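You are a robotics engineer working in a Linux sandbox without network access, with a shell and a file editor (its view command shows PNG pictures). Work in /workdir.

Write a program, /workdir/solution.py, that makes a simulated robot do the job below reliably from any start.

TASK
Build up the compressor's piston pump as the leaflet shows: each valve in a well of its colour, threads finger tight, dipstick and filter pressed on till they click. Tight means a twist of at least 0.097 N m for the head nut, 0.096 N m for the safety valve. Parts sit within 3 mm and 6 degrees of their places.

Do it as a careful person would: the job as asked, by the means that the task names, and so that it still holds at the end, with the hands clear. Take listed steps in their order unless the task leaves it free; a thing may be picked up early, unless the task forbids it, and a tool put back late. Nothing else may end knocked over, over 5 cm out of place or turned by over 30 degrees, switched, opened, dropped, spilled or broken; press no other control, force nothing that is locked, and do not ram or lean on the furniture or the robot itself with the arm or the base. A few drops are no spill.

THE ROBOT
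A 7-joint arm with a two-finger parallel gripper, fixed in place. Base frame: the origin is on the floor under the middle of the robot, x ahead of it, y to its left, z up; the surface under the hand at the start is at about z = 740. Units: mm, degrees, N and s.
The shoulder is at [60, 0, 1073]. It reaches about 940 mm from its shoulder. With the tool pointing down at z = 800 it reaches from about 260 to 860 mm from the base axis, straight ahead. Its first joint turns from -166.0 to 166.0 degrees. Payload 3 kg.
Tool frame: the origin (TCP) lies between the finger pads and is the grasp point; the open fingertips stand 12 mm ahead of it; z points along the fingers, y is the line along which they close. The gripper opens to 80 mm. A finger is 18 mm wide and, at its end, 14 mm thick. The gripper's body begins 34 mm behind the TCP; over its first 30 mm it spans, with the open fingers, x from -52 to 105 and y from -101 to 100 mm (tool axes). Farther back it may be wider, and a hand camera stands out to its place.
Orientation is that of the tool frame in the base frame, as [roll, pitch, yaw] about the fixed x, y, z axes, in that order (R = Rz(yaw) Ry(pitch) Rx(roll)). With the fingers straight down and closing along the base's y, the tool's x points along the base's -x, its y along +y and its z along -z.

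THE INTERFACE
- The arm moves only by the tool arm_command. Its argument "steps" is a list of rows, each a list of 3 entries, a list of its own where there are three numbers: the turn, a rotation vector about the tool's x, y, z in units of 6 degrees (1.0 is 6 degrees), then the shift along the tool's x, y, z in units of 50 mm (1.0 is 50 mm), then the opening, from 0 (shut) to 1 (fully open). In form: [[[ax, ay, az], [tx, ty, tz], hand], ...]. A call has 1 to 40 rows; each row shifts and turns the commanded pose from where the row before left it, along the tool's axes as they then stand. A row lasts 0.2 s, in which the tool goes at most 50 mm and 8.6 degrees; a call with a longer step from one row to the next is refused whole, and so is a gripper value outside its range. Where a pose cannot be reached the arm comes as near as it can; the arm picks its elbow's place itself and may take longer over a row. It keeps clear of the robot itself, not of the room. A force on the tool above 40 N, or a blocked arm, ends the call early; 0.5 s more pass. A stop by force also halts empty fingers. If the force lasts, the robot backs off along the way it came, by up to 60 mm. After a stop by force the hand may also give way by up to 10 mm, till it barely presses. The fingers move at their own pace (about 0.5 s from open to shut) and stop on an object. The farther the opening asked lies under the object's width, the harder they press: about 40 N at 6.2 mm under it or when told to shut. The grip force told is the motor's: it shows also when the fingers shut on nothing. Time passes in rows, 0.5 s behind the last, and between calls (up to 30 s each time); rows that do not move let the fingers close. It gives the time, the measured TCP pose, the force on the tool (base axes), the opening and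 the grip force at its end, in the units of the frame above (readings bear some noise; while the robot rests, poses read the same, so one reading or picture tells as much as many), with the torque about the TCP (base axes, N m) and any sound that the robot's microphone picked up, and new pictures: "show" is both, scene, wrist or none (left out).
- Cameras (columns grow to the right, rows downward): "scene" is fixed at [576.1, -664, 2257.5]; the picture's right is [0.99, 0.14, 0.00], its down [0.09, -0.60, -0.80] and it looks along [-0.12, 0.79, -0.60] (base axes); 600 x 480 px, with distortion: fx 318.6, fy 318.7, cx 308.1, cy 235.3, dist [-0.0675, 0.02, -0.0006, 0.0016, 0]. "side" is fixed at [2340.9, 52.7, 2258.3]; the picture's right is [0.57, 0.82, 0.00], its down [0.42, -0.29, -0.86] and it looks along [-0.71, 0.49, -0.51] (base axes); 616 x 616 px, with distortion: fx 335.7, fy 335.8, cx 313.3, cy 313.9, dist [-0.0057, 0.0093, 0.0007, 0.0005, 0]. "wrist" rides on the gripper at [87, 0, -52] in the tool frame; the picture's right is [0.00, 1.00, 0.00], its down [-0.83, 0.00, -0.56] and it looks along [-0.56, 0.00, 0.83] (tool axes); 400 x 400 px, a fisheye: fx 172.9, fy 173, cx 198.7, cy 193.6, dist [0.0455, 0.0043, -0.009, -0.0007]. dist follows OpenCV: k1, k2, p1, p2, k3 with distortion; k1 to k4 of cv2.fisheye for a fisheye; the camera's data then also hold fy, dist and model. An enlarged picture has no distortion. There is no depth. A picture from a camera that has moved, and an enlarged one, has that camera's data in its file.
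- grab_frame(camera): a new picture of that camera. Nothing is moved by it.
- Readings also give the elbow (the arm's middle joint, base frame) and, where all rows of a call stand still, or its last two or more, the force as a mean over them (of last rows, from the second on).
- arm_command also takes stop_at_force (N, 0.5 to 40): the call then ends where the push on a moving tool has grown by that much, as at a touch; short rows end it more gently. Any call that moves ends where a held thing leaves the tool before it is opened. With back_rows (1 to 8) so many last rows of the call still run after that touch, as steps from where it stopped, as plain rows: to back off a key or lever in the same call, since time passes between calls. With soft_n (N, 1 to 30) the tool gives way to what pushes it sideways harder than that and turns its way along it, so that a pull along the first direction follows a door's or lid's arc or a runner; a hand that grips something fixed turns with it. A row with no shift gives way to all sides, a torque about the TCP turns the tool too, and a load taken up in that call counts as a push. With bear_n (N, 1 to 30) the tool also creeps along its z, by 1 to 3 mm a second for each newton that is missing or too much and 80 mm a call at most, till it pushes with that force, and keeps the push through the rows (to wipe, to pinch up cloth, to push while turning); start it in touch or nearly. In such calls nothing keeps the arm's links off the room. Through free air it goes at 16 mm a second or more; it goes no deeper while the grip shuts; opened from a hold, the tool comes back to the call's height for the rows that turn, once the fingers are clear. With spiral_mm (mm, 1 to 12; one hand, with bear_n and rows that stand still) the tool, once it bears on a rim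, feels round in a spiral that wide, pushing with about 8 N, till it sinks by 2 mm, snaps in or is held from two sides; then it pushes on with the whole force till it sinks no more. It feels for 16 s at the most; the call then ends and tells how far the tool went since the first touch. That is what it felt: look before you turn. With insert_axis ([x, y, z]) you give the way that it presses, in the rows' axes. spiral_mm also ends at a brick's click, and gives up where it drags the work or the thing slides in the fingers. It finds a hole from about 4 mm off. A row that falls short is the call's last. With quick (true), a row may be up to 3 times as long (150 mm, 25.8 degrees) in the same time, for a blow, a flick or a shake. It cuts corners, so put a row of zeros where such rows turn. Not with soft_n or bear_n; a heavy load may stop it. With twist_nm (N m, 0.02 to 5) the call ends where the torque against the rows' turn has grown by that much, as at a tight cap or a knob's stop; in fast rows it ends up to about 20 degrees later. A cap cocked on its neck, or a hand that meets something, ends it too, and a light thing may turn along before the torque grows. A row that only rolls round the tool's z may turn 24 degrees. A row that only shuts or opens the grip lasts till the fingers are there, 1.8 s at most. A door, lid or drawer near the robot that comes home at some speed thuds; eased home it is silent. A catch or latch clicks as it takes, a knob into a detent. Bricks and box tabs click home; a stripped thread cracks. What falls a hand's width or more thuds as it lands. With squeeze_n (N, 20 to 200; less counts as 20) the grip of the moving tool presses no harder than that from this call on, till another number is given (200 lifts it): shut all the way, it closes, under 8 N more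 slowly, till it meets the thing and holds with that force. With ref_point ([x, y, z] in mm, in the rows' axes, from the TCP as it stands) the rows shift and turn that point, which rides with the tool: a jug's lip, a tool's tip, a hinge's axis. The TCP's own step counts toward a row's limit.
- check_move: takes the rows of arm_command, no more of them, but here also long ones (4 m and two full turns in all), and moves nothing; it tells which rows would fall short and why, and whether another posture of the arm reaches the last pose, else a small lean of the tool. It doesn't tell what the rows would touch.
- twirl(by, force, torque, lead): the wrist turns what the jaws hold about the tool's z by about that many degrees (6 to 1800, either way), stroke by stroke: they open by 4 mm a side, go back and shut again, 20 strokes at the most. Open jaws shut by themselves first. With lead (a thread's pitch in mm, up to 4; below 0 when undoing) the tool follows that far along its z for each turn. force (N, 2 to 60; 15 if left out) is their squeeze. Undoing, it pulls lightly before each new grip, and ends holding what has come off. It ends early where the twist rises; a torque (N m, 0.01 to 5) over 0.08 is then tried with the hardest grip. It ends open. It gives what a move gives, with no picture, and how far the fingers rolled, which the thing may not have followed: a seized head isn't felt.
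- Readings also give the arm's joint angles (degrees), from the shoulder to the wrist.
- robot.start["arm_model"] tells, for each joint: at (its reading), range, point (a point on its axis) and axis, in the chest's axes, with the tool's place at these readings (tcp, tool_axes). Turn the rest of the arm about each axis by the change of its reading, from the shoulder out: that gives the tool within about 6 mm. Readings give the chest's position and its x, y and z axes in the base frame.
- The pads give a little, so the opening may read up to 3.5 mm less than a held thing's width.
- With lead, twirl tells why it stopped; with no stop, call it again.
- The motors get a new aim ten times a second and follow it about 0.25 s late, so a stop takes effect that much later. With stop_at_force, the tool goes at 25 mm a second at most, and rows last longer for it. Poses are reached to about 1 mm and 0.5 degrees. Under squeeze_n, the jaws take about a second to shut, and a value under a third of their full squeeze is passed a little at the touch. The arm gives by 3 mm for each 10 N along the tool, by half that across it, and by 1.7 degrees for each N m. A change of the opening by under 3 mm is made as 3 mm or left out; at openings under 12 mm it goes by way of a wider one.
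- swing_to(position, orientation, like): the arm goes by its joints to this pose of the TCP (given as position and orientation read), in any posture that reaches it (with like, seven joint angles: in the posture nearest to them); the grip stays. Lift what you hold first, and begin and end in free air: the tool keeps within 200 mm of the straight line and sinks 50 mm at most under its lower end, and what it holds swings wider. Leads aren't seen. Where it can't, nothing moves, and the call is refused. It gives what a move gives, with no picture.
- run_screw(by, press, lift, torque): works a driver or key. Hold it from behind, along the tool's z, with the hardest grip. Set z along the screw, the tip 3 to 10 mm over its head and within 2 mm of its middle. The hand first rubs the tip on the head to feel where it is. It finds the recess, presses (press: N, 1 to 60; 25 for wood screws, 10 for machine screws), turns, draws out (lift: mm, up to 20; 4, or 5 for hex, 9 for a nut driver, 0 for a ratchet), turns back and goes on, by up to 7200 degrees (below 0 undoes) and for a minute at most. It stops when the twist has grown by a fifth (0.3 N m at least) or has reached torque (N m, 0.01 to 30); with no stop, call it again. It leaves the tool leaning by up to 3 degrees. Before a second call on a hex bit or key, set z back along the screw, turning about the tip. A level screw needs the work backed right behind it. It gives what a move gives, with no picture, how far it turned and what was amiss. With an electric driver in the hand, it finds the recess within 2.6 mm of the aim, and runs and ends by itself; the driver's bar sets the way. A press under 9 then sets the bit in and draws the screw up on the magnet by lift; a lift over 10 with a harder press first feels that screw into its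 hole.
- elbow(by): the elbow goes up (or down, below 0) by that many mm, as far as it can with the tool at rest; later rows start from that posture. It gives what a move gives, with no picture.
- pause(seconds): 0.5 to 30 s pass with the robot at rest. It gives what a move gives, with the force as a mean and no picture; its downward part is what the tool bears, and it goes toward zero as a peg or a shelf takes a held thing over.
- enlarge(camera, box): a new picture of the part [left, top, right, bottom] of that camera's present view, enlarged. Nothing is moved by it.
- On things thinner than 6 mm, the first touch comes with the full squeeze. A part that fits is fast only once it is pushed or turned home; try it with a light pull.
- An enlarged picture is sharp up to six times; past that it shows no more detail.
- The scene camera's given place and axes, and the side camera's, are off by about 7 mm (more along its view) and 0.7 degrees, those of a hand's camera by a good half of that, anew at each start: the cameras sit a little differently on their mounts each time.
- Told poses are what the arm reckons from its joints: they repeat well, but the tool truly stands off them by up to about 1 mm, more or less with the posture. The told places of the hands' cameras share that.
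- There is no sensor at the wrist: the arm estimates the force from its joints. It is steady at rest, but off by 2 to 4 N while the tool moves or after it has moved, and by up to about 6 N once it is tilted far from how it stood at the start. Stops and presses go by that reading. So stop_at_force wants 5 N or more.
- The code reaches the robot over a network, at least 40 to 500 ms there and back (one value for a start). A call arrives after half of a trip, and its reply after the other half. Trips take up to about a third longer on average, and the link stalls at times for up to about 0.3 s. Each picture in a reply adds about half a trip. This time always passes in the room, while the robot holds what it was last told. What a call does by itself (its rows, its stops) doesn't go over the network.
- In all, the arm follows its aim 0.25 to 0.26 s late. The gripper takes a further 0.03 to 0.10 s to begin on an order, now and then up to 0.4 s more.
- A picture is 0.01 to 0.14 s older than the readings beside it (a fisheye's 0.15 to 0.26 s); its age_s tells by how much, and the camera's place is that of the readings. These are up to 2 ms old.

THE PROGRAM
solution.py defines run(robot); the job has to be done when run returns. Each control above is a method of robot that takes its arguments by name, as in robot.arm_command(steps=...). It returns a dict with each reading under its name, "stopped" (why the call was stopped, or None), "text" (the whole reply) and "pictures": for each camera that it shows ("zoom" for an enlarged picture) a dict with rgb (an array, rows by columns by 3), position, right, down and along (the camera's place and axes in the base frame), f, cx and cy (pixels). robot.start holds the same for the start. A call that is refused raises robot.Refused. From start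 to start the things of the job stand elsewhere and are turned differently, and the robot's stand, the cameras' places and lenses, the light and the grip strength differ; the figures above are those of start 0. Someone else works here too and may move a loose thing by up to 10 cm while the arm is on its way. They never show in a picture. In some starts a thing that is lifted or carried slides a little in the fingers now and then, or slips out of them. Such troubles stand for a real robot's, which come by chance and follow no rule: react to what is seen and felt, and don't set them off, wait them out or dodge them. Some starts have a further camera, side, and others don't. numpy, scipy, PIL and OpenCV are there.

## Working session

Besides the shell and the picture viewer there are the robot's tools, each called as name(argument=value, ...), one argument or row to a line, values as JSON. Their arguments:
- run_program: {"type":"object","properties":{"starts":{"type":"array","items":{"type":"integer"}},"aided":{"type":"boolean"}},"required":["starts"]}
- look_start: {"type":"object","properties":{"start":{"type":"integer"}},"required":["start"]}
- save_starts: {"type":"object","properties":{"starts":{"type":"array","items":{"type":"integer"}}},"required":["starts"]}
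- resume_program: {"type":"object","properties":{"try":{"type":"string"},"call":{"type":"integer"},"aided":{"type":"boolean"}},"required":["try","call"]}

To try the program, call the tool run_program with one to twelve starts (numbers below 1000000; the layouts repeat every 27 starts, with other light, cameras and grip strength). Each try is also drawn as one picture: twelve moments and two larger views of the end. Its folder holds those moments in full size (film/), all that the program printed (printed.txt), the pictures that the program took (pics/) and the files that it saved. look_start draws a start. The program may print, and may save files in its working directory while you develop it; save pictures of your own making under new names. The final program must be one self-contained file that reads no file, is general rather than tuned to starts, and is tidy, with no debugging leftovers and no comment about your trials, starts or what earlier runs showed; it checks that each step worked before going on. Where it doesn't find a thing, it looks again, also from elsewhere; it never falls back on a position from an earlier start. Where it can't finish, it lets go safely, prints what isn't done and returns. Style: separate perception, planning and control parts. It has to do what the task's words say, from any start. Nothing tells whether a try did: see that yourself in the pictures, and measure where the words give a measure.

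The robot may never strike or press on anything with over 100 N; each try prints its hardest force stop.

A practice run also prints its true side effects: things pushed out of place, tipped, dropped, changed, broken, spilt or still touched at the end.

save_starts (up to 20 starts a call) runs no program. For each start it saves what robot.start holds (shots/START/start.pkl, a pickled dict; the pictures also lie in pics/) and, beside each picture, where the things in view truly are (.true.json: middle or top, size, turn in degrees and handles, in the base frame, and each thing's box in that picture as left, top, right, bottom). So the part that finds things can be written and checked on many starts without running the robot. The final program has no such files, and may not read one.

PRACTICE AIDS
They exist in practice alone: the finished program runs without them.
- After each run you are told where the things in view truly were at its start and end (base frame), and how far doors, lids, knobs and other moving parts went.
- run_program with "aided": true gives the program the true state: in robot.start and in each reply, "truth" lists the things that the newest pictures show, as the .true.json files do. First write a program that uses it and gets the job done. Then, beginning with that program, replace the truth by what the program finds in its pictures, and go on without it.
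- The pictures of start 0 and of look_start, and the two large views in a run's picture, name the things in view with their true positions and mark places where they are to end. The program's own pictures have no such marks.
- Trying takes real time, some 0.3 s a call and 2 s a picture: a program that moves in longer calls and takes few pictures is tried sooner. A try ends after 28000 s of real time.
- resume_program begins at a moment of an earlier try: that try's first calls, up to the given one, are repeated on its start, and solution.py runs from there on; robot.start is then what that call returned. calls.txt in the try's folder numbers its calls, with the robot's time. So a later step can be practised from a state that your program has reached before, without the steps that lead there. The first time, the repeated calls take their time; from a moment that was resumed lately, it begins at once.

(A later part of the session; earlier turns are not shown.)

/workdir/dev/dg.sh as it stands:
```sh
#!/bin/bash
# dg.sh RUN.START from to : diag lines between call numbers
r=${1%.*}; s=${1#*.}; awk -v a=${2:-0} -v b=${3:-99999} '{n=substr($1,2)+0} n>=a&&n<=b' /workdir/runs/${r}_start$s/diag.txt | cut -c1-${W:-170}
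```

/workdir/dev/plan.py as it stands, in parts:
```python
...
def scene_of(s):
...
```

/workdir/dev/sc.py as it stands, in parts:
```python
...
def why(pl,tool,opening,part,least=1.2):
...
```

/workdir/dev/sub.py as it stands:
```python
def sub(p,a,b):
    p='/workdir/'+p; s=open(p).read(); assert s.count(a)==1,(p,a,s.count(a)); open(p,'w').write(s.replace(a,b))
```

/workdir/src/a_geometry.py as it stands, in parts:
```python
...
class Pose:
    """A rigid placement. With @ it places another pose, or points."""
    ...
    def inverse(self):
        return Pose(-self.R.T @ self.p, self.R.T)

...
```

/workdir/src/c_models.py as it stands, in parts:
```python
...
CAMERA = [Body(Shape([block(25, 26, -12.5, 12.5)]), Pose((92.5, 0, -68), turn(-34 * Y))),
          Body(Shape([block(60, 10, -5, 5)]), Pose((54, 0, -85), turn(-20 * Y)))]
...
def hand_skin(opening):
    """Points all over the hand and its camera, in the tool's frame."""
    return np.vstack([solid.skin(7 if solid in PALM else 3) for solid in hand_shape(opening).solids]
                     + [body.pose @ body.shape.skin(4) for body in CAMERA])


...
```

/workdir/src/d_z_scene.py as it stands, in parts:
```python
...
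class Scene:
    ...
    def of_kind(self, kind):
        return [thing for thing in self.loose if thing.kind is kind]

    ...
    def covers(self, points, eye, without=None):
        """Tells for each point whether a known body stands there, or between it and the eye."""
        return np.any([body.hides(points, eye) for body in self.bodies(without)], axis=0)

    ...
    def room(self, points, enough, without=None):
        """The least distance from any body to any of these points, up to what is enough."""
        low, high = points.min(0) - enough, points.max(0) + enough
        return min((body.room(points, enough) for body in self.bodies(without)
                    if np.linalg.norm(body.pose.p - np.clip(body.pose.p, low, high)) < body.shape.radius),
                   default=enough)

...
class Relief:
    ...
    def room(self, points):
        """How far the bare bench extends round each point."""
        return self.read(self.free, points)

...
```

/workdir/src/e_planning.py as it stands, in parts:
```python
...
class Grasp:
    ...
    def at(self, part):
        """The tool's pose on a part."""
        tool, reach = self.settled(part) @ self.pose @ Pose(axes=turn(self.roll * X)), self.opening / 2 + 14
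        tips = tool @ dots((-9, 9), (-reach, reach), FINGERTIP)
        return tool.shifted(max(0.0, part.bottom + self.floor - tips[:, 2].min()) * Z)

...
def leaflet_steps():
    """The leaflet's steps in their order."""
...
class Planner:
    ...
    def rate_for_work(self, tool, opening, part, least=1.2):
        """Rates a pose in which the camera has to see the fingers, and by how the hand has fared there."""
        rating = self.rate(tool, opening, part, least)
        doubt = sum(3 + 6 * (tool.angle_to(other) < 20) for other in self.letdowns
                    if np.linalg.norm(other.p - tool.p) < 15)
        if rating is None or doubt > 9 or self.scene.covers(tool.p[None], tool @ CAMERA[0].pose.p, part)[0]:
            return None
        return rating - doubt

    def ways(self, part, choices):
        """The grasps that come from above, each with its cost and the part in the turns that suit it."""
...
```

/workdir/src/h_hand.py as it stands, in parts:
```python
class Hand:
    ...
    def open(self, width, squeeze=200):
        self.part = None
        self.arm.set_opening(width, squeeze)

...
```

run_program(
  starts=[27,28,56,31,32,36,38,39,69,43,45,46],
  aided=true,
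)

```text
start 27: the program ran to its end; ended at 2409 s after 1217 calls; force stops 1, the hardest at 40 N; side effects: none; picture: runs/045_start27/film.png
truly, at the start (base frame, mm): copper gasket middle [88.0, 481.0, 755.0], turned -46.0 degrees; valve plate middle [317.0, 739.0, 745.0], turned -150.0 degrees; delivery valve middle [257.0, 482.0, 747.0], turned -173.0 degrees; delivery valve middle [758.0, 172.0, 747.0], turned 129.0 degrees; intake valve middle [566.0, 274.0, 747.0], turned -20.0 degrees; intake valve middle [302.0, 253.0, 747.0], turned 45.0 degrees; head gasket middle [157.0, 548.0, 755.0], turned -46.0 degrees; cylinder head middle [615.0, 148.0, 767.0], turned -135.0 degrees; pleated element middle [487.0, 229.0, 751.0], turned 71.0 degrees; head nut middle [330.0, 349.0, 745.0], turned 162.0 degrees; head nut middle [362.0, 249.0, 745.0], turned -137.0 degrees; head nut middle [509.0, 100.0, 745.0], turned 14.0 degrees; pump dipstick middle [-29.0, 677.0, 750.0], turned 128.0 degrees; safety valve middle [117.0, 704.0, 793.0], turned -28.0 degrees; filter base middle [726.0, 67.0, 749.0], turned 106.0 degrees; filter cover middle [752.0, 304.0, 754.0], turned -50.0 degrees
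truly, at the end (base frame, mm): copper gasket middle [424.0, 424.0, 853.0], turned -45.0 degrees; valve plate middle [424.0, 425.0, 859.0], turned -45.0 degrees; delivery valve middle [401.0, 430.0, 864.0], turned 77.0 degrees; delivery valve middle [429.0, 402.0, 864.0], turned 155.0 degrees; intake valve middle [419.0, 448.0, 864.0], turned -45.0 degrees; intake valve middle [447.0, 420.0, 864.0], turned 46.0 degrees; head gasket middle [424.0, 424.0, 864.0], turned -45.0 degrees; cylinder head middle [424.0, 424.0, 892.0], turned -45.0 degrees; pleated element middle [413.0, 435.0, 923.0], turned 99.0 degrees; head nut middle [401.0, 474.0, 896.0], turned -78.0 degrees; head nut middle [371.0, 451.0, 896.0], turned -19.0 degrees; head nut middle [450.0, 371.0, 896.0], turned 139.0 degrees; head nut middle [474.0, 402.0, 896.0], turned 55.0 degrees; pump dipstick middle [493.0, 356.0, 798.0], turned 164.0 degrees; safety valve middle [441.0, 407.0, 918.0], turned 76.0 degrees; filter base middle [412.0, 436.0, 916.0], turned 142.0 degrees
The dipstick: injected.
The dipstick: it is not where it was.
The blue valve: injected.
The red valve: injected.
The red valve: injected.
The head gasket: injected.
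The head nut: injected.
The head nut: injected.
The filter base: injected.
The filter element: injected.
Stopped: the filter cover could not be fitted.
Not done: filter cover
cpu 434 s, 1217 calls

start 28: the program ran to its end; ended at 2693 s after 1251 calls; force stops 0; side effects: none; picture: runs/045_start28/film.png
truly, at the start (base frame, mm): copper gasket middle [160.0, 421.0, 755.0], turned -46.0 degrees; valve plate middle [422.0, 560.0, 745.0], turned 44.0 degrees; delivery valve middle [497.0, 506.0, 747.0], turned -76.0 degrees; delivery valve middle [654.0, -47.0, 747.0], turned 171.0 degrees; intake valve middle [379.0, 276.0, 747.0], turned 132.0 degrees; head gasket middle [229.0, 489.0, 755.0], turned -46.0 degrees; cylinder head middle [659.0, 43.0, 767.0], turned -44.0 degrees; pleated element middle [721.0, 118.0, 751.0], turned 21.0 degrees; pump dipstick middle [341.0, 584.0, 750.0], turned -59.0 degrees; safety valve middle [95.0, 548.0, 793.0], turned -63.0 degrees; filter base middle [467.0, 184.0, 749.0], turned 80.0 degrees; filter cover middle [662.0, 235.0, 754.0], turned 113.0 degrees; gasket rest middle [195.0, 455.0, 747.0], turned -46.0 degrees; drilled block middle [121.0, 562.0, 760.0], turned -63.0 degrees
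truly, at the end (base frame, mm): copper gasket middle [495.0, 354.0, 853.0], turned -45.0 degrees; valve plate middle [496.0, 354.0, 858.0], turned -45.0 degrees; head gasket middle [495.0, 354.0, 864.0], turned -45.0 degrees; cylinder head middle [496.0, 354.0, 892.0], turned -45.0 degrees; pleated element middle [484.0, 365.0, 923.0], turned 57.0 degrees; head nut middle [521.0, 301.0, 896.0], turned -44.0 degrees; head nut middle [442.0, 380.0, 896.0], turned 131.0 degrees; head nut middle [544.0, 331.0, 896.0], turned 80.0 degrees; pump dipstick middle [563.0, 285.0, 798.0], turned 34.0 degrees; safety valve middle [512.0, 337.0, 918.0], turned 5.0 degrees; filter base middle [483.0, 366.0, 916.0], turned 94.0 degrees; filter cover middle [721.0, 214.0, 754.0], turned 85.0 degrees; leaflet middle [698.0, 561.0, 873.0], turned -46.0 degrees
The dipstick: injected.
The blue valve: injected.
The red valve: it is not where it was.
The red valve: injected.
The head gasket: injected.
The head gasket: it does not go into its seat.
The head nut: injected.
The head nut: injected.
The head nut: injected.
The filter element: injected.
Stopped: the filter cover could not be fitted.
Not done: filter cover
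cpu 443 s, 1251 calls

start 56: the program ran to its end; ended at 2226 s after 1017 calls; force stops 1, the hardest at 56 N; side effects: none; picture: runs/045_start56/film.png
truly, at the start (base frame, mm): copper gasket middle [223.0, 575.0, 755.0], turned -38.0 degrees; valve plate middle [371.0, 737.0, 745.0], turned -170.0 degrees; delivery valve middle [624.0, 569.0, 747.0], turned -125.0 degrees; delivery valve middle [483.0, 334.0, 747.0], turned 142.0 degrees; intake valve middle [664.0, 322.0, 747.0], turned -16.0 degrees; intake valve middle [763.0, 190.0, 747.0], turned -151.0 degrees; head gasket middle [282.0, 650.0, 755.0], turned -38.0 degrees; cylinder head middle [793.0, 337.0, 767.0], turned 30.0 degrees; pleated element middle [679.0, 162.0, 751.0], turned 74.0 degrees; head nut middle [562.0, 155.0, 745.0], turned -84.0 degrees; head nut middle [209.0, 469.0, 745.0], turned 46.0 degrees; head nut middle [435.0, 303.0, 745.0], turned 20.0 degrees; pump dipstick middle [403.0, 412.0, 750.0], turned -58.0 degrees; safety valve middle [149.0, 754.0, 793.0], turned -52.0 degrees; filter base middle [706.0, 425.0, 749.0], turned 143.0 degrees; filter cover middle [501.0, 216.0, 754.0], turned 163.0 degrees
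truly, at the end (base frame, mm): copper gasket middle [495.0, 495.0, 853.0], turned -45.0 degrees; valve plate middle [495.0, 495.0, 858.0], turned -45.0 degrees; delivery valve middle [472.0, 500.0, 864.0], turned -132.0 degrees; delivery valve middle [500.0, 472.0, 864.0], turned 129.0 degrees; intake valve middle [519.0, 490.0, 864.0], turned 2.0 degrees; intake valve middle [490.0, 518.0, 864.0], turned -118.0 degrees; head gasket middle [495.0, 494.0, 864.0], turned -45.0 degrees; cylinder head middle [495.0, 495.0, 892.0], turned -45.0 degrees; pleated element middle [482.0, 507.0, 923.0], turned 88.0 degrees; head nut middle [472.0, 544.0, 896.0], turned -147.0 degrees; head nut middle [521.0, 442.0, 896.0], turned 13.0 degrees; head nut middle [544.0, 472.0, 896.0], turned -68.0 degrees; head nut middle [442.0, 521.0, 896.0], turned 141.0 degrees; pump dipstick middle [564.0, 426.0, 798.0], turned -72.0 degrees; safety valve middle [512.0, 478.0, 918.0], turned 15.0 degrees; filter base middle [483.0, 507.0, 916.0], turned 141.0 degrees
The red valve: it has to be taken another way.
The valve plate: injected.
The red valve: it slipped out of the fingers.
The cylinder head: injected.
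The head nut: injected.
The head nut: injected.
The head nut: injected.
The filter base: it is not where it was.
The filter element: injected.
Stopped: the filter cover could not be fitted.
Not done: filter cover
cpu 347 s, 1017 calls

start 31: the program ran to its end; ended at 2083 s after 1069 calls; force stops 0; side effects: none; picture: runs/045_start31/film.png
truly, at the start (base frame, mm): copper gasket middle [163.0, 572.0, 755.0], turned -54.0 degrees; valve plate middle [306.0, 417.0, 745.0], turned 133.0 degrees; delivery valve middle [649.0, 485.0, 747.0], turned -148.0 degrees; delivery valve middle [640.0, 254.0, 747.0], turned 115.0 degrees; intake valve middle [674.0, 213.0, 747.0], turned -172.0 degrees; intake valve middle [447.0, 299.0, 747.0], turned 88.0 degrees; head gasket middle [240.0, 628.0, 755.0], turned -54.0 degrees; cylinder head middle [775.0, 307.0, 767.0], turned 141.0 degrees; pleated element middle [543.0, 321.0, 751.0], turned -136.0 degrees; head nut middle [496.0, 722.0, 745.0], turned -10.0 degrees; head nut middle [417.0, 445.0, 745.0], turned -112.0 degrees; head nut middle [620.0, 154.0, 745.0], turned 137.0 degrees; head nut middle [404.0, 341.0, 745.0], turned 166.0 degrees; pump dipstick middle [444.0, 693.0, 750.0], turned -146.0 degrees; safety valve middle [245.0, 780.0, 793.0], turned -29.0 degrees; filter base middle [698.0, 433.0, 749.0], turned -168.0 degrees
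truly, at the end (base frame, mm): copper gasket middle [495.0, 495.0, 853.0], turned -45.0 degrees; valve plate middle [495.0, 495.0, 859.0], turned -45.0 degrees; head gasket middle [495.0, 495.0, 864.0], turned -45.0 degrees; cylinder head middle [495.0, 495.0, 892.0], turned -45.0 degrees; pleated element middle [543.0, 321.0, 751.0], turned -136.0 degrees; head nut middle [480.0, 430.0, 751.0], turned 126.0 degrees; head nut middle [472.0, 544.0, 896.0], turned -142.0 degrees; head nut middle [442.0, 521.0, 896.0], turned -32.0 degrees; safety valve middle [245.0, 780.0, 793.0], turned -29.0 degrees; filter base middle [698.0, 433.0, 749.0], turned -168.0 degrees; filter cover middle [702.0, 66.0, 754.0], turned -132.0 degrees; gasket rest middle [202.0, 600.0, 747.0], turned -54.0 degrees; drilled block middle [259.0, 806.0, 760.0], turned -29.0 degrees; leaflet middle [719.0, 694.0, 873.0], turned -48.0 degrees
The filter cover: it cannot be made out between the fingers.
The valve plate: injected.
The red valve: injected.
The head gasket: injected.
The cylinder head: injected.
The head nut: injected.
The head nut: injected.
The head nut: the hand cannot get at it.
The head nut: the hand cannot get at it.
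The head nut: the hand cannot get at it.
Stopped: too many calls.
Not done: head nut, safety valve, filter base, filter element, filter cover
cpu 793 s, 1069 calls

start 32: the program ran to its end; ended at 1951 s after 967 calls; force stops 1, the hardest at 40 N; side effects: none; picture: runs/045_start32/film.png
truly, at the start (base frame, mm): copper gasket middle [295.0, 338.0, 755.0], turned -43.0 degrees; valve plate middle [401.0, 687.0, 745.0], turned -25.0 degrees; delivery valve middle [423.0, 189.0, 747.0], turned 133.0 degrees; delivery valve middle [844.0, 247.0, 747.0], turned 179.0 degrees; intake valve middle [555.0, 67.0, 747.0], turned 155.0 degrees; intake valve middle [671.0, -119.0, 747.0], turned 62.0 degrees; head gasket middle [361.0, 408.0, 755.0], turned -43.0 degrees; cylinder head middle [774.0, 139.0, 767.0], turned 19.0 degrees; pleated element middle [711.0, -28.0, 751.0], turned 166.0 degrees; head nut middle [368.0, 516.0, 745.0], turned -154.0 degrees; head nut middle [587.0, 38.0, 745.0], turned 9.0 degrees; pump dipstick middle [437.0, 555.0, 750.0], turned 104.0 degrees; safety valve middle [142.0, 461.0, 793.0], turned -74.0 degrees; filter base middle [678.0, 374.0, 749.0], turned -153.0 degrees; filter cover middle [791.0, -120.0, 754.0], turned -96.0 degrees; gasket rest middle [328.0, 373.0, 747.0], turned -43.0 degrees
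truly, at the end (base frame, mm): copper gasket middle [566.0, 283.0, 853.0], turned -45.0 degrees; valve plate middle [566.0, 282.0, 859.0], turned -45.0 degrees; delivery valve middle [572.0, 260.0, 864.0], turned 127.0 degrees; delivery valve middle [544.0, 288.0, 864.0], turned -149.0 degrees; intake valve middle [589.0, 277.0, 864.0], turned 160.0 degrees; intake valve middle [561.0, 306.0, 864.0], turned 106.0 degrees; head gasket middle [566.0, 282.0, 864.0], turned -45.0 degrees; cylinder head middle [565.0, 283.0, 892.0], turned -45.0 degrees; pleated element middle [711.0, -28.0, 751.0], turned 166.0 degrees; head nut middle [513.0, 309.0, 896.0], turned 8.0 degrees; pump dipstick middle [634.0, 214.0, 798.0], turned -101.0 degrees; safety valve middle [142.0, 461.0, 793.0], turned -74.0 degrees; filter base middle [678.0, 374.0, 749.0], turned -153.0 degrees; filter cover middle [747.0, -108.0, 754.0], turned -96.0 degrees
The copper gasket: injected.
The dipstick: injected.
The valve plate: the fingers did not get it.
The valve plate: injected.
The red valve: injected.
The head nut: injected.
The head nut: a move was refused: row 1 steps farther than a row can; nothing moved.
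The head nut: injected.
The head nut: injected.
Stopped: no head nut was found.
Not done: head nut, safety valve, filter base, filter element, filter cover
cpu 200 s, 967 calls

start 36: the program ran to its end; ended at 2401 s after 1071 calls; force stops 1, the hardest at 40 N; side effects: none; picture: runs/045_start36/film.png
truly, at the start (base frame, mm): copper gasket middle [28.0, 562.0, 755.0], turned -58.0 degrees; valve plate middle [309.0, 666.0, 745.0], turned 161.0 degrees; delivery valve middle [546.0, 120.0, 747.0], turned 167.0 degrees; delivery valve middle [410.0, 172.0, 747.0], turned -5.0 degrees; intake valve middle [315.0, 372.0, 747.0], turned -135.0 degrees; head gasket middle [109.0, 613.0, 755.0], turned -58.0 degrees; cylinder head middle [579.0, 35.0, 767.0], turned 27.0 degrees; pleated element middle [575.0, 352.0, 751.0], turned -44.0 degrees; head nut middle [194.0, 446.0, 745.0], turned -120.0 degrees; pump dipstick middle [234.0, 516.0, 753.0], turned -75.0 degrees; safety valve middle [166.0, 749.0, 793.0], turned -44.0 degrees; filter base middle [483.0, 583.0, 749.0], turned -125.0 degrees; filter cover middle [528.0, 409.0, 754.0], turned -4.0 degrees; gasket rest middle [69.0, 588.0, 747.0], turned -58.0 degrees
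truly, at the end (base frame, mm): copper gasket middle [353.0, 495.0, 853.0], turned -45.0 degrees; valve plate middle [354.0, 494.0, 859.0], turned -45.0 degrees; delivery valve middle [359.0, 472.0, 864.0], turned 121.0 degrees; delivery valve middle [331.0, 500.0, 864.0], turned -26.0 degrees; intake valve middle [376.0, 489.0, 864.0], turned -121.0 degrees; head gasket middle [354.0, 494.0, 864.0], turned -45.0 degrees; cylinder head middle [354.0, 496.0, 892.0], turned -45.0 degrees; pleated element middle [342.0, 507.0, 923.0], turned -10.0 degrees; head nut middle [380.0, 442.0, 896.0], turned 157.0 degrees; head nut middle [403.0, 472.0, 896.0], turned 119.0 degrees; pump dipstick middle [422.0, 426.0, 798.0], turned -10.0 degrees; safety valve middle [371.0, 479.0, 918.0], turned 46.0 degrees; filter base middle [342.0, 508.0, 916.0], turned -95.0 degrees; filter cover middle [582.0, 379.0, 754.0], turned 144.0 degrees; leaflet middle [651.0, 655.0, 873.0], turned -45.0 degrees
The filter cover: it is not where it was.
The copper gasket: injected.
The valve plate: injected.
The red valve: injected.
The red valve: injected.
The head nut: injected.
The head nut: injected.
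The head nut: injected.
The safety valve: injected.
The filter base: injected.
The filter element: injected.
Stopped: the filter cover could not be fitted.
Not done: filter cover
cpu 362 s, 1071 calls

start 38: the program ran to its end; ended at 2541 s after 1084 calls; force stops 0; side effects: none; picture: runs/045_start38/film.png
truly, at the start (base frame, mm): copper gasket middle [194.0, 460.0, 755.0], turned -32.0 degrees; valve plate middle [417.0, 637.0, 745.0], turned -172.0 degrees; delivery valve middle [393.0, 267.0, 747.0], turned -67.0 degrees; delivery valve middle [691.0, 197.0, 747.0], turned -4.0 degrees; intake valve middle [525.0, 175.0, 747.0], turned 17.0 degrees; intake valve middle [606.0, 296.0, 747.0], turned -147.0 degrees; head gasket middle [244.0, 542.0, 755.0], turned -32.0 degrees; cylinder head middle [780.0, 307.0, 767.0], turned 45.0 degrees; pleated element middle [586.0, 228.0, 751.0], turned -44.0 degrees; pump dipstick middle [279.0, 770.0, 750.0], turned -138.0 degrees; safety valve middle [128.0, 646.0, 793.0], turned -35.0 degrees; filter base middle [497.0, 257.0, 749.0], turned -126.0 degrees; filter cover middle [676.0, 97.0, 754.0], turned -71.0 degrees
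truly, at the end (base frame, mm): copper gasket middle [495.0, 424.0, 853.0], turned -46.0 degrees; valve plate middle [495.0, 424.0, 859.0], turned -46.0 degrees; delivery valve middle [472.0, 430.0, 864.0], turned 41.0 degrees; delivery valve middle [500.0, 401.0, 864.0], turned 20.0 degrees; intake valve middle [518.0, 419.0, 864.0], turned 51.0 degrees; intake valve middle [490.0, 447.0, 864.0], turned -105.0 degrees; head gasket middle [494.0, 425.0, 864.0], turned -45.0 degrees; cylinder head middle [693.0, 544.0, 775.0], turned -40.0 degrees; pleated element middle [586.0, 228.0, 751.0], turned -44.0 degrees; head nut middle [522.0, 115.0, 745.0], turned 148.0 degrees; head nut middle [593.0, 130.0, 745.0], turned 164.0 degrees; head nut middle [725.0, 337.0, 745.0], turned -130.0 degrees; pump dipstick middle [564.0, 356.0, 798.0], turned -173.0 degrees; safety valve middle [128.0, 646.0, 793.0], turned -35.0 degrees; filter base middle [497.0, 257.0, 749.0], turned -126.0 degrees; filter cover middle [677.0, 65.0, 754.0], turned -72.0 degrees
The copper gasket: injected.
The copper gasket: it slipped out of the fingers.
The dipstick: injected.
The blue valve: it is not where it was.
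The blue valve: injected.
The red valve: injected.
The red valve: injected.
The head gasket: injected.
The cylinder head: injected.
The cylinder head: the hand cannot get at it.
The cylinder head: the hand cannot get at it.
The cylinder head: the hand cannot get at it.
Stopped: too many calls.
Not done: cylinder head, head nut, head nut, head nut, head nut, safety valve, filter base, filter element, filter cover
cpu 1654 s, 1084 calls

start 39: the program ran to its end; ended at 1455 s after 737 calls; force stops 0; side effects: none; picture: runs/045_start39/film.png
truly, at the start (base frame, mm): copper gasket middle [74.0, 530.0, 755.0], turned -32.0 degrees; valve plate middle [202.0, 686.0, 745.0], turned -37.0 degrees; delivery valve middle [229.0, 396.0, 747.0], turned 92.0 degrees; delivery valve middle [283.0, 463.0, 747.0], turned 178.0 degrees; intake valve middle [320.0, 280.0, 747.0], turned 43.0 degrees; intake valve middle [298.0, 342.0, 747.0], turned 17.0 degrees; head gasket middle [125.0, 611.0, 755.0], turned -32.0 degrees; cylinder head middle [637.0, 366.0, 767.0], turned 79.0 degrees; pleated element middle [517.0, 382.0, 751.0], turned -53.0 degrees; head nut middle [305.0, 745.0, 745.0], turned -151.0 degrees; head nut middle [417.0, 282.0, 745.0], turned -114.0 degrees; head nut middle [473.0, 250.0, 745.0], turned -9.0 degrees; head nut middle [534.0, 219.0, 745.0], turned -38.0 degrees; pump dipstick middle [181.0, 459.0, 750.0], turned -122.0 degrees; safety valve middle [61.0, 719.0, 793.0], turned -51.0 degrees; filter base middle [534.0, 473.0, 749.0], turned 3.0 degrees
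truly, at the end (base frame, mm): copper gasket middle [353.0, 495.0, 853.0], turned -45.0 degrees; valve plate middle [354.0, 495.0, 859.0], turned -45.0 degrees; delivery valve middle [229.0, 396.0, 747.0], turned 92.0 degrees; delivery valve middle [-45.0, 663.0, 747.0], turned -151.0 degrees; intake valve middle [623.0, 209.0, 747.0], turned -21.0 degrees; intake valve middle [308.0, 358.0, 750.0], turned -46.0 degrees; head gasket middle [126.0, 620.0, 755.0], turned -35.0 degrees; cylinder head middle [637.0, 366.0, 767.0], turned 79.0 degrees; pleated element middle [517.0, 382.0, 751.0], turned -53.0 degrees; head nut middle [305.0, 745.0, 745.0], turned -151.0 degrees; head nut middle [417.0, 282.0, 745.0], turned -114.0 degrees; head nut middle [473.0, 250.0, 745.0], turned -9.0 degrees; head nut middle [534.0, 219.0, 745.0], turned -38.0 degrees; pump dipstick middle [422.0, 427.0, 798.0], turned 171.0 degrees; safety valve middle [61.0, 719.0, 793.0], turned -51.0 degrees; filter base middle [721.0, 214.0, 749.0], turned 33.0 degrees
The copper gasket: injected.
The dipstick: it is not where it was.
The valve plate: it slipped out of the fingers.
The blue valve: injected.
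The blue valve: it slipped out of the fingers.
Stopped: too many calls.
Not done: blue valve, blue valve, red valve, red valve, head gasket, cylinder head, head nut, head nut, head nut, head nut, safety valve, filter base, filter element, filter cover
cpu 439 s, 737 calls

start 69: the program ran to its end; ended at 2536 s after 1192 calls; force stops 0; side effects: none; picture: runs/045_start69/film.png
truly, at the start (base frame, mm): copper gasket middle [186.0, 415.0, 755.0], turned -22.0 degrees; valve plate middle [492.0, 524.0, 745.0], turned -71.0 degrees; delivery valve middle [382.0, 194.0, 747.0], turned -9.0 degrees; delivery valve middle [474.0, 172.0, 747.0], turned -174.0 degrees; intake valve middle [713.0, 77.0, 747.0], turned -82.0 degrees; intake valve middle [561.0, 133.0, 747.0], turned 78.0 degrees; head gasket middle [222.0, 504.0, 755.0], turned -22.0 degrees; cylinder head middle [773.0, 245.0, 767.0], turned -151.0 degrees; pleated element middle [317.0, 292.0, 751.0], turned 52.0 degrees; head nut middle [577.0, -3.0, 745.0], turned 114.0 degrees; pump dipstick middle [131.0, 630.0, 750.0], turned 147.0 degrees; safety valve middle [358.0, 571.0, 793.0], turned -9.0 degrees; filter base middle [621.0, 221.0, 749.0], turned 52.0 degrees; filter cover middle [631.0, 116.0, 754.0], turned 139.0 degrees; gasket rest middle [204.0, 460.0, 747.0], turned -22.0 degrees; drilled block middle [363.0, 601.0, 760.0], turned -9.0 degrees
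truly, at the end (base frame, mm): copper gasket middle [495.0, 354.0, 853.0], turned -45.0 degrees; valve plate middle [496.0, 353.0, 859.0], turned -45.0 degrees; head gasket middle [495.0, 353.0, 864.0], turned -45.0 degrees; cylinder head middle [495.0, 354.0, 892.0], turned -45.0 degrees; pleated element middle [483.0, 365.0, 923.0], turned 51.0 degrees; head nut middle [442.0, 380.0, 896.0], turned 141.0 degrees; head nut middle [521.0, 301.0, 896.0], turned -102.0 degrees; head nut middle [544.0, 331.0, 896.0], turned 151.0 degrees; pump dipstick middle [564.0, 285.0, 798.0], turned -50.0 degrees; safety valve middle [512.0, 337.0, 918.0], turned 65.0 degrees; filter base middle [483.0, 366.0, 916.0], turned 68.0 degrees; filter cover middle [628.0, 59.0, 754.0], turned 6.0 degrees
The copper gasket: injected.
The valve plate: injected.
The blue valve: injected.
The blue valve: injected.
The red valve: injected.
The red valve: injected.
The head gasket: injected.
The head nut: injected.
The head nut: it is not where it was.
The filter base: injected.
The filter element: injected.
Stopped: the filter cover could not be fitted.
Not done: filter cover
cpu 439 s, 1192 calls

start 43: the program ran to its end; ended at 3098 s after 1370 calls; force stops 0; side effects: none; picture: runs/045_start43/film.png
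truly, at the start (base frame, mm): copper gasket middle [344.0, 407.0, 755.0], turned -44.0 degrees; valve plate middle [509.0, 544.0, 745.0], turned -51.0 degrees; delivery valve middle [631.0, 1.0, 747.0], turned 147.0 degrees; delivery valve middle [529.0, 233.0, 747.0], turned 44.0 degrees; intake valve middle [866.0, 33.0, 747.0], turned -70.0 degrees; intake valve middle [716.0, 84.0, 747.0], turned -30.0 degrees; head gasket middle [411.0, 476.0, 755.0], turned -44.0 degrees; cylinder head middle [853.0, 206.0, 767.0], turned -48.0 degrees; pleated element middle [743.0, 341.0, 751.0], turned -31.0 degrees; head nut middle [182.0, 500.0, 745.0], turned -108.0 degrees; head nut middle [612.0, 157.0, 745.0], turned 32.0 degrees; pump dipstick middle [166.0, 576.0, 750.0], turned 130.0 degrees; safety valve middle [322.0, 613.0, 793.0], turned -70.0 degrees; filter base middle [640.0, 106.0, 749.0], turned -142.0 degrees; filter cover middle [838.0, 97.0, 754.0], turned -173.0 degrees; gasket rest middle [377.0, 442.0, 747.0], turned -44.0 degrees
truly, at the end (base frame, mm): copper gasket middle [601.0, 318.0, 853.0], turned -45.0 degrees; valve plate middle [601.0, 319.0, 859.0], turned -45.0 degrees; head gasket middle [601.0, 319.0, 864.0], turned -45.0 degrees; cylinder head middle [600.0, 318.0, 892.0], turned -45.0 degrees; pleated element middle [588.0, 331.0, 923.0], turned -16.0 degrees; head nut middle [578.0, 368.0, 896.0], turned -81.0 degrees; head nut middle [650.0, 296.0, 896.0], turned -95.0 degrees; head nut middle [627.0, 265.0, 896.0], turned 141.0 degrees; head nut middle [548.0, 345.0, 896.0], turned -40.0 degrees; pump dipstick middle [670.0, 250.0, 798.0], turned 43.0 degrees; safety valve middle [617.0, 301.0, 918.0], turned -45.0 degrees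; filter base middle [588.0, 330.0, 916.0], turned -97.0 degrees; filter cover middle [755.0, -36.0, 754.0], turned -54.0 degrees
The cylinder head: it slipped out of the fingers.
The copper gasket: injected.
The dipstick: injected.
The valve plate: injected.
The blue valve: injected.
The blue valve: injected.
The red valve: it slipped out of the fingers.
The cylinder head: it cannot be made out between the fingers.
The head nut: injected.
The head nut: injected.
The safety valve: injected.
The safety valve: it slipped out of the fingers.
The safety valve: it slipped out of the fingers.
The filter base: injected.
The filter element: injected.
Stopped: the filter cover could not be fitted.
Not done: filter cover
cpu 631 s, 1370 calls

start 45: the program ran to its end; ended at 2338 s after 1004 calls; force stops 0; side effects: none; picture: runs/045_start45/film.png
truly, at the start (base frame, mm): copper gasket middle [161.0, 472.0, 755.0], turned -23.0 degrees; valve plate middle [304.0, 675.0, 745.0], turned -106.0 degrees; delivery valve middle [305.0, 321.0, 747.0], turned -81.0 degrees; delivery valve middle [649.0, 139.0, 747.0], turned -170.0 degrees; intake valve middle [496.0, 289.0, 747.0], turned -127.0 degrees; intake valve middle [490.0, 159.0, 747.0], turned -107.0 degrees; head gasket middle [198.0, 561.0, 755.0], turned -23.0 degrees; cylinder head middle [657.0, 264.0, 767.0], turned 159.0 degrees; pleated element middle [317.0, 380.0, 751.0], turned -55.0 degrees; head nut middle [454.0, 112.0, 745.0], turned -19.0 degrees; head nut middle [556.0, 428.0, 745.0], turned 114.0 degrees; head nut middle [237.0, 340.0, 745.0], turned 60.0 degrees; head nut middle [550.0, 477.0, 745.0], turned -173.0 degrees; filter base middle [552.0, 229.0, 749.0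], turned -50.0 degrees; filter cover middle [731.0, 69.0, 754.0], turned 103.0 degrees
truly, at the end (base frame, mm): copper gasket middle [424.0, 424.0, 853.0], turned -45.0 degrees; valve plate middle [425.0, 424.0, 859.0], turned -45.0 degrees; delivery valve middle [308.0, 647.0, 747.0], turned -50.0 degrees; delivery valve middle [431.0, 401.0, 864.0], turned -155.0 degrees; intake valve middle [448.0, 419.0, 864.0], turned -170.0 degrees; intake valve middle [419.0, 447.0, 864.0], turned -103.0 degrees; head gasket middle [198.0, 561.0, 755.0], turned -23.0 degrees; cylinder head middle [657.0, 264.0, 767.0], turned 159.0 degrees; pleated element middle [326.0, 382.0, 751.0], turned -57.0 degrees; head nut middle [454.0, 112.0, 745.0], turned -19.0 degrees; head nut middle [643.0, 379.0, 745.0], turned 120.0 degrees; head nut middle [237.0, 340.0, 745.0], turned 60.0 degrees; head nut middle [550.0, 477.0, 745.0], turned -173.0 degrees; pump dipstick middle [493.0, 356.0, 798.0], turned -149.0 degrees; safety valve middle [120.0, 714.0, 793.0], turned -60.0 degrees; filter base middle [552.0, 229.0, 749.0], turned -50.0 degrees
The copper gasket: injected.
The dipstick: injected.
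The blue valve: injected.
The blue valve: the hand cannot get at it.
The red valve: injected.
The red valve: it does not go into its seat.
The red valve: it does not go into its seat.
Stopped: too many calls.
Not done: red valve, red valve, head gasket, cylinder head, head nut, head nut, head nut, head nut, safety valve, filter base, filter element, filter cover
cpu 689 s, 1004 calls

start 46: the program ran to its end; ended at 1401 s after 724 calls; force stops 0; side effects: none; picture: runs/045_start46/film.png
truly, at the start (base frame, mm): copper gasket middle [232.0, 410.0, 755.0], turned -78.0 degrees; valve plate middle [429.0, 554.0, 745.0], turned 26.0 degrees; delivery valve middle [413.0, 260.0, 747.0], turned 171.0 degrees; intake valve middle [811.0, -85.0, 747.0], turned 148.0 degrees; intake valve middle [739.0, 95.0, 747.0], turned -8.0 degrees; head gasket middle [326.0, 431.0, 755.0], turned -78.0 degrees; cylinder head middle [837.0, 161.0, 767.0], turned 143.0 degrees; pleated element middle [426.0, 126.0, 751.0], turned 143.0 degrees; head nut middle [545.0, 144.0, 745.0], turned -52.0 degrees; head nut middle [694.0, 313.0, 745.0], turned -11.0 degrees; head nut middle [397.0, 306.0, 745.0], turned 179.0 degrees; pump dipstick middle [447.0, 360.0, 750.0], turned 50.0 degrees; safety valve middle [323.0, 598.0, 793.0], turned -50.0 degrees; filter base middle [754.0, -153.0, 749.0], turned 62.0 degrees; filter cover middle [673.0, -6.0, 754.0], turned -50.0 degrees; gasket rest middle [279.0, 421.0, 747.0], turned -78.0 degrees
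truly, at the end (base frame, mm): copper gasket middle [565.0, 283.0, 853.0], turned -45.0 degrees; valve plate middle [566.0, 283.0, 859.0], turned -45.0 degrees; delivery valve middle [656.0, 363.0, 747.0], turned -144.0 degrees; delivery valve middle [413.0, 260.0, 747.0], turned 171.0 degrees; intake valve middle [589.0, 278.0, 864.0], turned -164.0 degrees; intake valve middle [504.0, 262.0, 753.0], turned 124.0 degrees; head gasket middle [326.0, 431.0, 755.0], turned -77.0 degrees; cylinder head middle [837.0, 161.0, 767.0], turned 143.0 degrees; pleated element middle [426.0, 126.0, 751.0], turned 143.0 degrees; head nut middle [545.0, 144.0, 745.0], turned -52.0 degrees; head nut middle [694.0, 313.0, 745.0], turned -11.0 degrees; head nut middle [397.0, 304.0, 745.0], turned 178.0 degrees; head nut middle [621.0, 433.0, 745.0], turned -174.0 degrees; pump dipstick middle [634.0, 214.0, 798.0], turned -137.0 degrees; safety valve middle [323.0, 598.0, 793.0], turned -50.0 degrees; filter base middle [754.0, -153.0, 749.0], turned 62.0 degrees
The dipstick: it is not where it was.
The filter cover: it is not where it was.
The dipstick: injected.
The valve plate: it slipped out of the fingers.
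The blue valve: injected.
The blue valve: injected.
The blue valve: it slipped out of the fingers.
The blue valve: something is in the way of the fingers.
The blue valve: the hand cannot get at it.
The blue valve: the hand cannot get at it.
The blue valve: the hand cannot get at it.
Stopped: too many calls.
Not done: blue valve, red valve, red valve, head gasket, cylinder head, head nut, head nut, head nut, head nut, safety valve, filter base, filter element, filter cover
cpu 925 s, 724 calls
```

```bash
cd /workdir/dev; W=150 ./dg.sh 045.28 1120 1175 | grep -v "way\|carried\|doubt\|held\|seen" | head -14; wc -l bench1.txt; awk '{print $1}' bench1.txt | sort | uniq -c; grep "^-" bench1.txt | cut -c1-130 | head -60
```

```text
[1120 2366s]     set down [721. 215. 741.] tilt 0
[1120 2366s] moving filter cover r 695 lean 0 [ 0.  0. 15.] w 50 roll 0 skew 0 rake 0 floor 1.5 cpu 0
[1120 2366s] FILTER COVER MOVE r 695 lean 0 [ 0.  0. 15.] w 50 roll 0 skew 0 rake 0 floor 1.5 cpu 1
[1128 2380s]     took ag 0.65 off [2.  0.5 0. ] op 50.0
[1133 2399s]     set down [721. 215. 741.] tilt 0
[1133 2399s] moving filter cover r 695 lean 0 [ 0.  0. 15.] w 50 roll 0 skew 0 rake 0 floor 1.5 cpu 0
[1133 2399s] FILTER COVER MOVE r 695 lean 0 [ 0.  0. 15.] w 50 roll 0 skew 0 rake 0 floor 1.5 cpu 1
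[1141 2412s]     took ag 0.64 off [-0.1  0.8  0. ] op 50.0
[1146 2431s]     set down [721. 215. 741.] tilt 0
[1146 2431s] moving filter cover r 695 lean 0 [ 0.  0. 15.] w 50 roll 0 skew 0 rake 0 floor 1.5 cpu 0
[1146 2431s] FILTER COVER MOVE r 695 lean 0 [ 0.  0. 15.] w 50 roll 0 skew 0 rake 0 floor 1.5 cpu 1
[1154 2444s]     took ag 0.63 off [ 0.3 -0.5  0. ] op 50.0
[1159 2462s]     set down [721. 215. 741.] tilt 0
[1159 2462s] moving filter cover r 695 lean 0 [ 0.  0. 15.] w 50 roll 0 skew 0 rake 0 floor 1.5 cpu 0
375 bench1.txt
      2 -1
     21 -2
    309 0
     37 1
      5 2
      1 3
-2 8 8 cylinder head tilt 90 [-78. -99.] r 491 43s | side lean 0 at [61. -3. -7.] by [-92. -92.   0.] 0+24s ; side lean 0 at [ 61.
-2 5 8 cylinder head tilt 90 [189.  99.] r 742 16s | side lean 0 at [-48.  69. -14.] by [  75. -106.    0.] 0+1s ; side lean 0 at 
-2 11 8 cylinder head tilt 90 [-2. 84.] r 692 51s | side lean 8 at [167.  16. -13.] by [-130.  -11.    0.] 0+21s ; side lean 8 at 
-2 3 8 cylinder head tilt 90 [-89. 124.] r 694 47s | side lean 0 at [107.  56. -14.] by [-118.  -55.    0.] 0+6s ; side lean 0 at 
-2 4 8 cylinder head tilt 90 [245.  95.] r 780 48s | top lean 0 at [ 0.  0. 42.] by [  75. -106.    0.] 0+31s ; side lean 0 at [-4
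-2 8 8 cylinder head tilt 90 [276. 253.] r 764 57s | side lean 15 at [-17.  67. -13.] by [  34. -125.    0.] 0+28s ; side lean 0 a
-2 13 8 cylinder head tilt 90 [ 186. -102.] r 558 21s | side lean 0 at [ 37.  79. -14.] by [ -56. -118.    0.] 0+7s ; side lean 0 
-2 15 8 cylinder head tilt 90 [186.  99.] r 700 25s | side lean 0 at [-64.  45. -14.] by [107. -75.   0.] 0+16s ; side lean 8 at [
-1 13 11 head nut tilt 0 [ 22. 170.] r 836 287s | NONE 170s
-2 13 2 valve plate tilt 0 [-16.  95.] r 769 916s | side lean 8 at [87.  9. 10.] by [-20.  -2.   0.] 58+83s ; side lean 8 at [87. 
-2 12 1 dipstick tilt 95 [-52. 110.] r 696 131s | side lean 20 at [-31.  11.   6.] by [75.  7.  0.] 1+10s ; side lean 20 at [-45. 
-2 3 8 cylinder head tilt 90 [247. -52.] r 545 20s | side lean 0 at [ -61. -131.  -14.] by [ 55. 118.   0.] 0+2s ; side lean 0 at 
-2 4 8 cylinder head tilt 127 [149.   9.] r 675 39s | top lean 0 at [ 0.  0. 52.] by [126. -34.   0.] 0+14s ; side lean 0 at [-39.
-2 4 8 cylinder head tilt 127 [269.  17.] r 712 19s | side lean 0 at [-24.  90.  -8.] by [ 19. -72.   0.] 0+2s ; side lean 0 at [-
-2 0 8 cylinder head tilt 127 [233.  77.] r 663 25s | side lean 0 at [-46.  66.  -8.] by [  74. -107.    0.] 0+2s ; side lean 0 at
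-2 5 8 cylinder head tilt 90 [159. 133.] r 759 39s | top lean 0 at [-24.  39.  42.] by [  75. -106.    0.] 0+28s ; side lean 0 at 
-2 1 8 cylinder head tilt 90 [176. -74.] r 537 33s | side lean 8 at [-30. 119. -13.] by [ 19. -73.   0.] 0+7s ; side lean 0 at [-1
-2 9 8 cylinder head tilt 90 [613. -90.] r 663 24s | side lean 0 at [  8.  93. -14.] by [ -2. -20.   0.] 0+3s ; side lean 0 at [  
-2 10 8 cylinder head tilt 90 [-18. 127.] r 704 230s | side lean 0 at [-115.   14.  -14.] by [40.  3.  0.] 0+34s ; side lean 8 at 
-2 3 8 cylinder head tilt 127 [176. -62.] r 513 19s | side lean 8 at [-30. 119.  -7.] by [ 19. -72.   0.] 0+9s ; side lean 0 at [-
-1 13 11 head nut tilt 0 [-101.  163.] r 856 97s | NONE 57s
-2 9 8 cylinder head tilt 90 [ 390. -187.] r 445 19s | side lean 0 at [ -7. -81. -14.] by [ 2. 20.  0.] 0+2s ; side lean 0 at [ -7
-2 11 8 cylinder head tilt 127 [-38. 100.] r 708 35s | side lean 0 at [-155.  -72.   -8.] by [36. 17.  0.] 0+8s ; side lean 0 at [
```

```bash
cd /workdir/dev; pkill -f bench.py; python - <<'E'
from sub import sub
sub('src/e_planning.py','''        if rating is None or doubt > 9 or self.scene.covers(tool.p[None], tool @ CAMERA[0].pose.p, part)[0]:
''','''        camera = CAMERA[0].pose.p
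        if rating is None or doubt > 9 or self.scene.covers(tool @ (0.13 * camera[None]), tool @ camera, part)[0]:
''')
E
cat >> sc.py <<'E'
def explain(pl,part,choices,top=12):
    import collections; C=collections.Counter(); W=pl.ways(part,choices)
    for cost,g,guises in W:
        for gu in guises:
            tool=g.at(gu); r=part.room(tool@hand_skin(g.opening),2)
            C['self' if r<0.5 else why(pl,tool,g.opening,part).split('@')[0]]+=1
    print(len(W),'ways',C.most_common(top))
def bad(f):
    import plan
    s,k,pose=pickle.load(open(f,'rb')); sc,pl=plan.scene_of(s); steps=leaflet_steps()
    for st in steps[:k]:
        P=sc.of_kind(st.kind); P[0].pose=sc.pump.pose@Pose(st.seat); sc.fitted.append(P[0]); sc.loose.remove(P[0])
    part=sc.of_kind(steps[k].kind)[0]; part.pose=Pose(*pose); return sc,pl,part,steps[k]
E
python - <<'E'
from sc import *
import glob
for f in sorted(glob.glob('bad/1_*')):
    sc,pl,part,step=bad(f); print(f,step.kind.name,(sc.pump.pose.inverse()@part.middle).round(),'yup %.1f'%part.pose.R[2,1],end=' '); explain(pl,part,step.spare,5)
E
```

```text
bad/1_0.pkl cylinder head [-78. -99. -84.] yup 1.0 22 ways [('self', 22)]
bad/1_120.pkl cylinder head [186.  99. -84.] yup -1.0 22 ways [('self', 22)]
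bad/1_161.pkl head nut [  22.  170. -107.] yup 0.0 1365 ways [("['LEAFLET']", 5816), ('floor', 810), ("['ELEMENT']", 494), ("['PUMP']", 423), ('reach', 366)]
bad/1_164.pkl valve plate [ -16.   95. -107.] yup 0.0 5796 ways [("['PUMP']", 3678), ('floor', 1206), ('self', 912)]
bad/1_182.pkl dipstick [ -52.  110. -102.] yup 0.0 56 ways [("['PUMP']", 52), ('floor', 3), ('self', 1)]
bad/1_203.pkl cylinder head [247. -52. -84.] yup 1.0 22 ways [('self', 22)]
bad/1_206.pkl cylinder head [149.   9. -90.] yup -0.8 20 ways [('self', 20)]
bad/1_213.pkl cylinder head [269.  17. -90.] yup -0.8 20 ways [('self', 20)]
bad/1_214.pkl cylinder head [233.  77. -90.] yup 0.8 20 ways [('self', 20)]
bad/1_225.pkl cylinder head [159. 133. -84.] yup -1.0 22 ways [('self', 22)]
bad/1_288.pkl cylinder head [176. -74. -84.] yup 1.0 22 ways [('self', 22)]
bad/1_290.pkl cylinder head [613. -90. -84.] yup 1.0 22 ways [('self', 22)]
bad/1_309.pkl cylinder head [-18. 127. -84.] yup -1.0 22 ways [('self', 22)]
bad/1_319.pkl cylinder head [176. -62. -90.] yup -0.8 20 ways [('self', 20)]
bad/1_321.pkl head nut [-101.  163. -107.] yup 0.0 1365 ways [("['LEAFLET']", 5501), ('reach', 1211), ('floor', 810), ("['PUMP']", 450), ("wrist ['PUMP']", 174)]
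bad/1_353.pkl cylinder head [ 390. -187.  -84.] yup 1.0 22 ways [('self', 22)]
bad/1_355.pkl cylinder head [-38. 100. -90.] yup -0.8 20 ways [('self', 20)]
bad/1_45.pkl cylinder head [189.  99. -84.] yup -1.0 22 ways [('self', 22)]
bad/1_46.pkl cylinder head [ -2.  84. -84.] yup 1.0 22 ways [('self', 22)]
bad/1_50.pkl cylinder head [-89. 124. -84.] yup -1.0 22 ways [('self', 22)]
bad/1_59.pkl cylinder head [245.  95. -84.] yup -1.0 22 ways [('self', 22)]
bad/1_88.pkl cylinder head [276. 253. -84.] yup -1.0 22 ways [('self', 22)]
bad/1_96.pkl cylinder head [ 186. -102.  -84.] yup 1.0 22 ways [('self', 22)]
```

```bash
cd /workdir; grep -l "w 63" runs/*/diag.txt | head; for f in $(grep -l "MOVE.*w 63" runs/*/diag.txt | head -3); do echo $f; grep -A14 "MOVE.*w 63" $f | grep -v "way\|carried\|doubt\|seen" | cut -c1-150 | head -12; done
```

```text
runs/045_start27/diag.txt
```

```bash
cd /workdir; grep -n "INJECT\|NUDGE\|stray\|!!\|dragged\|set down\|lost at" runs/045_start31/diag.txt | tail -22 | cut -c1-170; echo; grep -n "INJECT\|NUDGE\|stray\|!!\|dragged\|set down\|lost at\|MOVE\|direct" runs/045_start46/diag.txt | tail -32 | cut -c1-170
```

```text
414:[872 1697s]    lost at [480. 430. 752.] pump frame [  36.  -57. -100.]
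417:[876 1729s]   stray head nut 0.12 [489.2 458.2 900.5] tilt 90 ('true', [521.0, 442.0, 896.0], 0)
418:[883 1744s]   stray head nut 0.27 [520.8 441.  899. ] tilt 0 ('true', [521.0, 442.0, 896.0], 0)
421:[888 1751s]   stray head nut 0.11 [492.  454.4 900.5] tilt 90 ('true', [521.0, 442.0, 896.0], 0)
422:[895 1765s]   stray head nut 0.30 [520.6 441.1 899. ] tilt 0 ('true', [521.0, 442.0, 896.0], 0)
424:[906 1788s]   stray head nut 0.61 [479.7 430.4 751. ] tilt 0 ('true', [480.0, 430.0, 751.0], 0)
426:[917 1807s]   stray head nut 0.64 [479.9 430.5 751.1] tilt 0 ('true', [480.0, 430.0, 751.0], 0)
428:[928 1827s]   stray head nut 0.63 [479.8 430.6 750.9] tilt 0 ('true', [480.0, 430.0, 751.0], 0)
431:[940 1848s]   stray head nut 0.59 [479.7 430.4 751.6] tilt 0 ('true', [480.0, 430.0, 751.0], 0)
433:[951 1868s]   stray head nut 0.62 [479.8 430.4 751.6] tilt 0 ('true', [480.0, 430.0, 751.0], 0)
435:[962 1888s]   stray head nut 0.64 [479.6 430.4 751.7] tilt 0 ('true', [480.0, 430.0, 751.0], 0)
443:[980 1909s]   stray head nut 0.36 [1155.  -280.9  745. ] tilt 0 ('true', [521.0, 442.0, 896.0], 0)
444:[980 1909s]   stray head nut 0.35 [1145.5 -247.1  745. ] tilt 0 ('true', [521.0, 442.0, 896.0], 0)
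445:[980 1909s]   stray head nut 0.31 [1146.3 -248.2  745. ] tilt 0 ('true', [521.0, 442.0, 896.0], 0)
447:[990 1937s]   stray head nut 0.62 [479.9 430.3 751.8] tilt 0 ('true', [480.0, 430.0, 751.0], 0)
449:[1001 1958s]   stray head nut 0.62 [479.7 430.3 751.2] tilt 0 ('true', [480.0, 430.0, 751.0], 0)
451:[1012 1978s]   stray head nut 0.62 [479.8 430.6 751.4] tilt 0 ('true', [480.0, 430.0, 751.0], 0)
453:[1027 2008s]   stray head nut 0.62 [479.7 430.3 751.6] tilt 0 ('true', [480.0, 430.0, 751.0], 0)
455:[1038 2028s]   stray head nut 0.66 [479.9 430.5 751.5] tilt 0 ('true', [480.0, 430.0, 751.0], 0)
457:[1049 2047s]   stray head nut 0.63 [479.9 430.5 751.7] tilt 0 ('true', [480.0, 430.0, 751.0], 0)
459:[1060 2069s]   stray head nut 0.65 [479.9 430.4 751.7] tilt 0 ('true', [480.0, 430.0, 751.0], 0)
461:[1069 2083s]    !! run Unfinished('too many calls')

204:[371 628s] BLUE VALVE direct r 458 lean 0 [ 0.   0.  19.5] w 17 roll 0 skew 0 rake 0 floor 1.5 cpu 0
208:[380 652s]    !! carry Lost('it slipped out of the fingers')
209:[381 653s]    lost at [517. 271. 913.] pump frame [-26. -43.  61.]
227:[409 698s]   stray blue valve 0.30 [561.8 304.  860.9] tilt 8 ('true', [589.0, 278.0, 864.0], 0)
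244:[435 743s]   stray blue valve 0.30 [561.7 303.9 861.2] tilt 6 ('true', [589.0, 278.0, 864.0], 0)
252:[452 774s]   stray blue valve 0.60 [504.5 262.2 753.9] tilt 1 ('true', [504.0, 262.0, 753.0], 0)
255:[452 774s] BLUE VALVE MOVE r 516 lean 30 [-3.  0.  8.] w 19 roll 0 skew 0 rake 0 floor 7.5 cpu 50
256:[457 812s]    !! take Lost('something is in the way of the fingers')
257:[457 812s]    lost at [505. 263. 754.] pump frame [-29. -58. -97.]
275:[485 857s]   stray blue valve 0.26 [561.8 303.9 860.7] tilt 5 ('true', [589.0, 278.0, 864.0], 0)
298:[519 915s]   stray blue valve 0.67 [504.5 262.1 753.6] tilt 0 ('true', [504.0, 262.0, 753.0], 0)
301:[519 915s] NUDGE None cpu 103
302:[519 915s]    !! fit Missing('the hand cannot get at it')
303:[519 915s]    lost at [505. 262. 754.] pump frame [-28. -58. -98.]
320:[545 991s]   stray blue valve 0.22 [560.9 306.4 859.6] tilt 18 ('true', [589.0, 278.0, 864.0], 0)
343:[579 1054s]   stray blue valve 0.64 [504.4 262.  754.7] tilt 0 ('true', [504.0, 262.0, 753.0], 0)
346:[579 1054s] NUDGE None cpu 92
347:[579 1054s]    !! fit Missing('the hand cannot get at it')
348:[579 1054s]    lost at [504. 262. 755.] pump frame [-29. -58. -97.]
365:[605 1130s]   stray blue valve 0.30 [561.9 304.1 860.9] tilt 8 ('true', [589.0, 278.0, 864.0], 0)
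366:[613 1147s]   stray blue valve 0.27 [562.2 302.8 859.9] tilt 7 ('true', [589.0, 278.0, 864.0], 0)
390:[648 1214s]   stray blue valve 0.64 [504.4 262.  753.9] tilt 0 ('true', [504.0, 262.0, 753.0], 0)
396:[663 1244s]   stray blue valve 0.62 [504.6 262.  754.1] tilt 1 ('true', [504.0, 262.0, 753.0], 0)
404:[680 1276s]   stray blue valve 0.45 [504.3 261.8 753.4] tilt 0 ('true', [504.0, 262.0, 753.0], 0)
405:[688 1295s]   stray blue valve 0.45 [607.8 166.6 737.5] tilt 175 ('true', [504.0, 262.0, 753.0], 0)
408:[688 1295s] NUDGE None cpu 80
409:[688 1295s]    !! fit Missing('the hand cannot get at it')
410:[688 1295s]    lost at [608. 167. 737.] pump frame [ 112.  -53. -114.]
415:[702 1351s]   stray blue valve 0.63 [504.4 262.1 753.6] tilt 1 ('true', [504.0, 262.0, 753.0], 0)
416:[710 1368s]   stray blue valve 0.36 [610.4 167.7 739.3] tilt 100 ('true', [504.0, 262.0, 753.0], 0)
420:[723 1396s]   stray blue valve 0.65 [504.6 261.9 753.5] tilt 0 ('true', [504.0, 262.0, 753.0], 0)
422:[723 1396s]    !! run Unfinished('too many calls')
```

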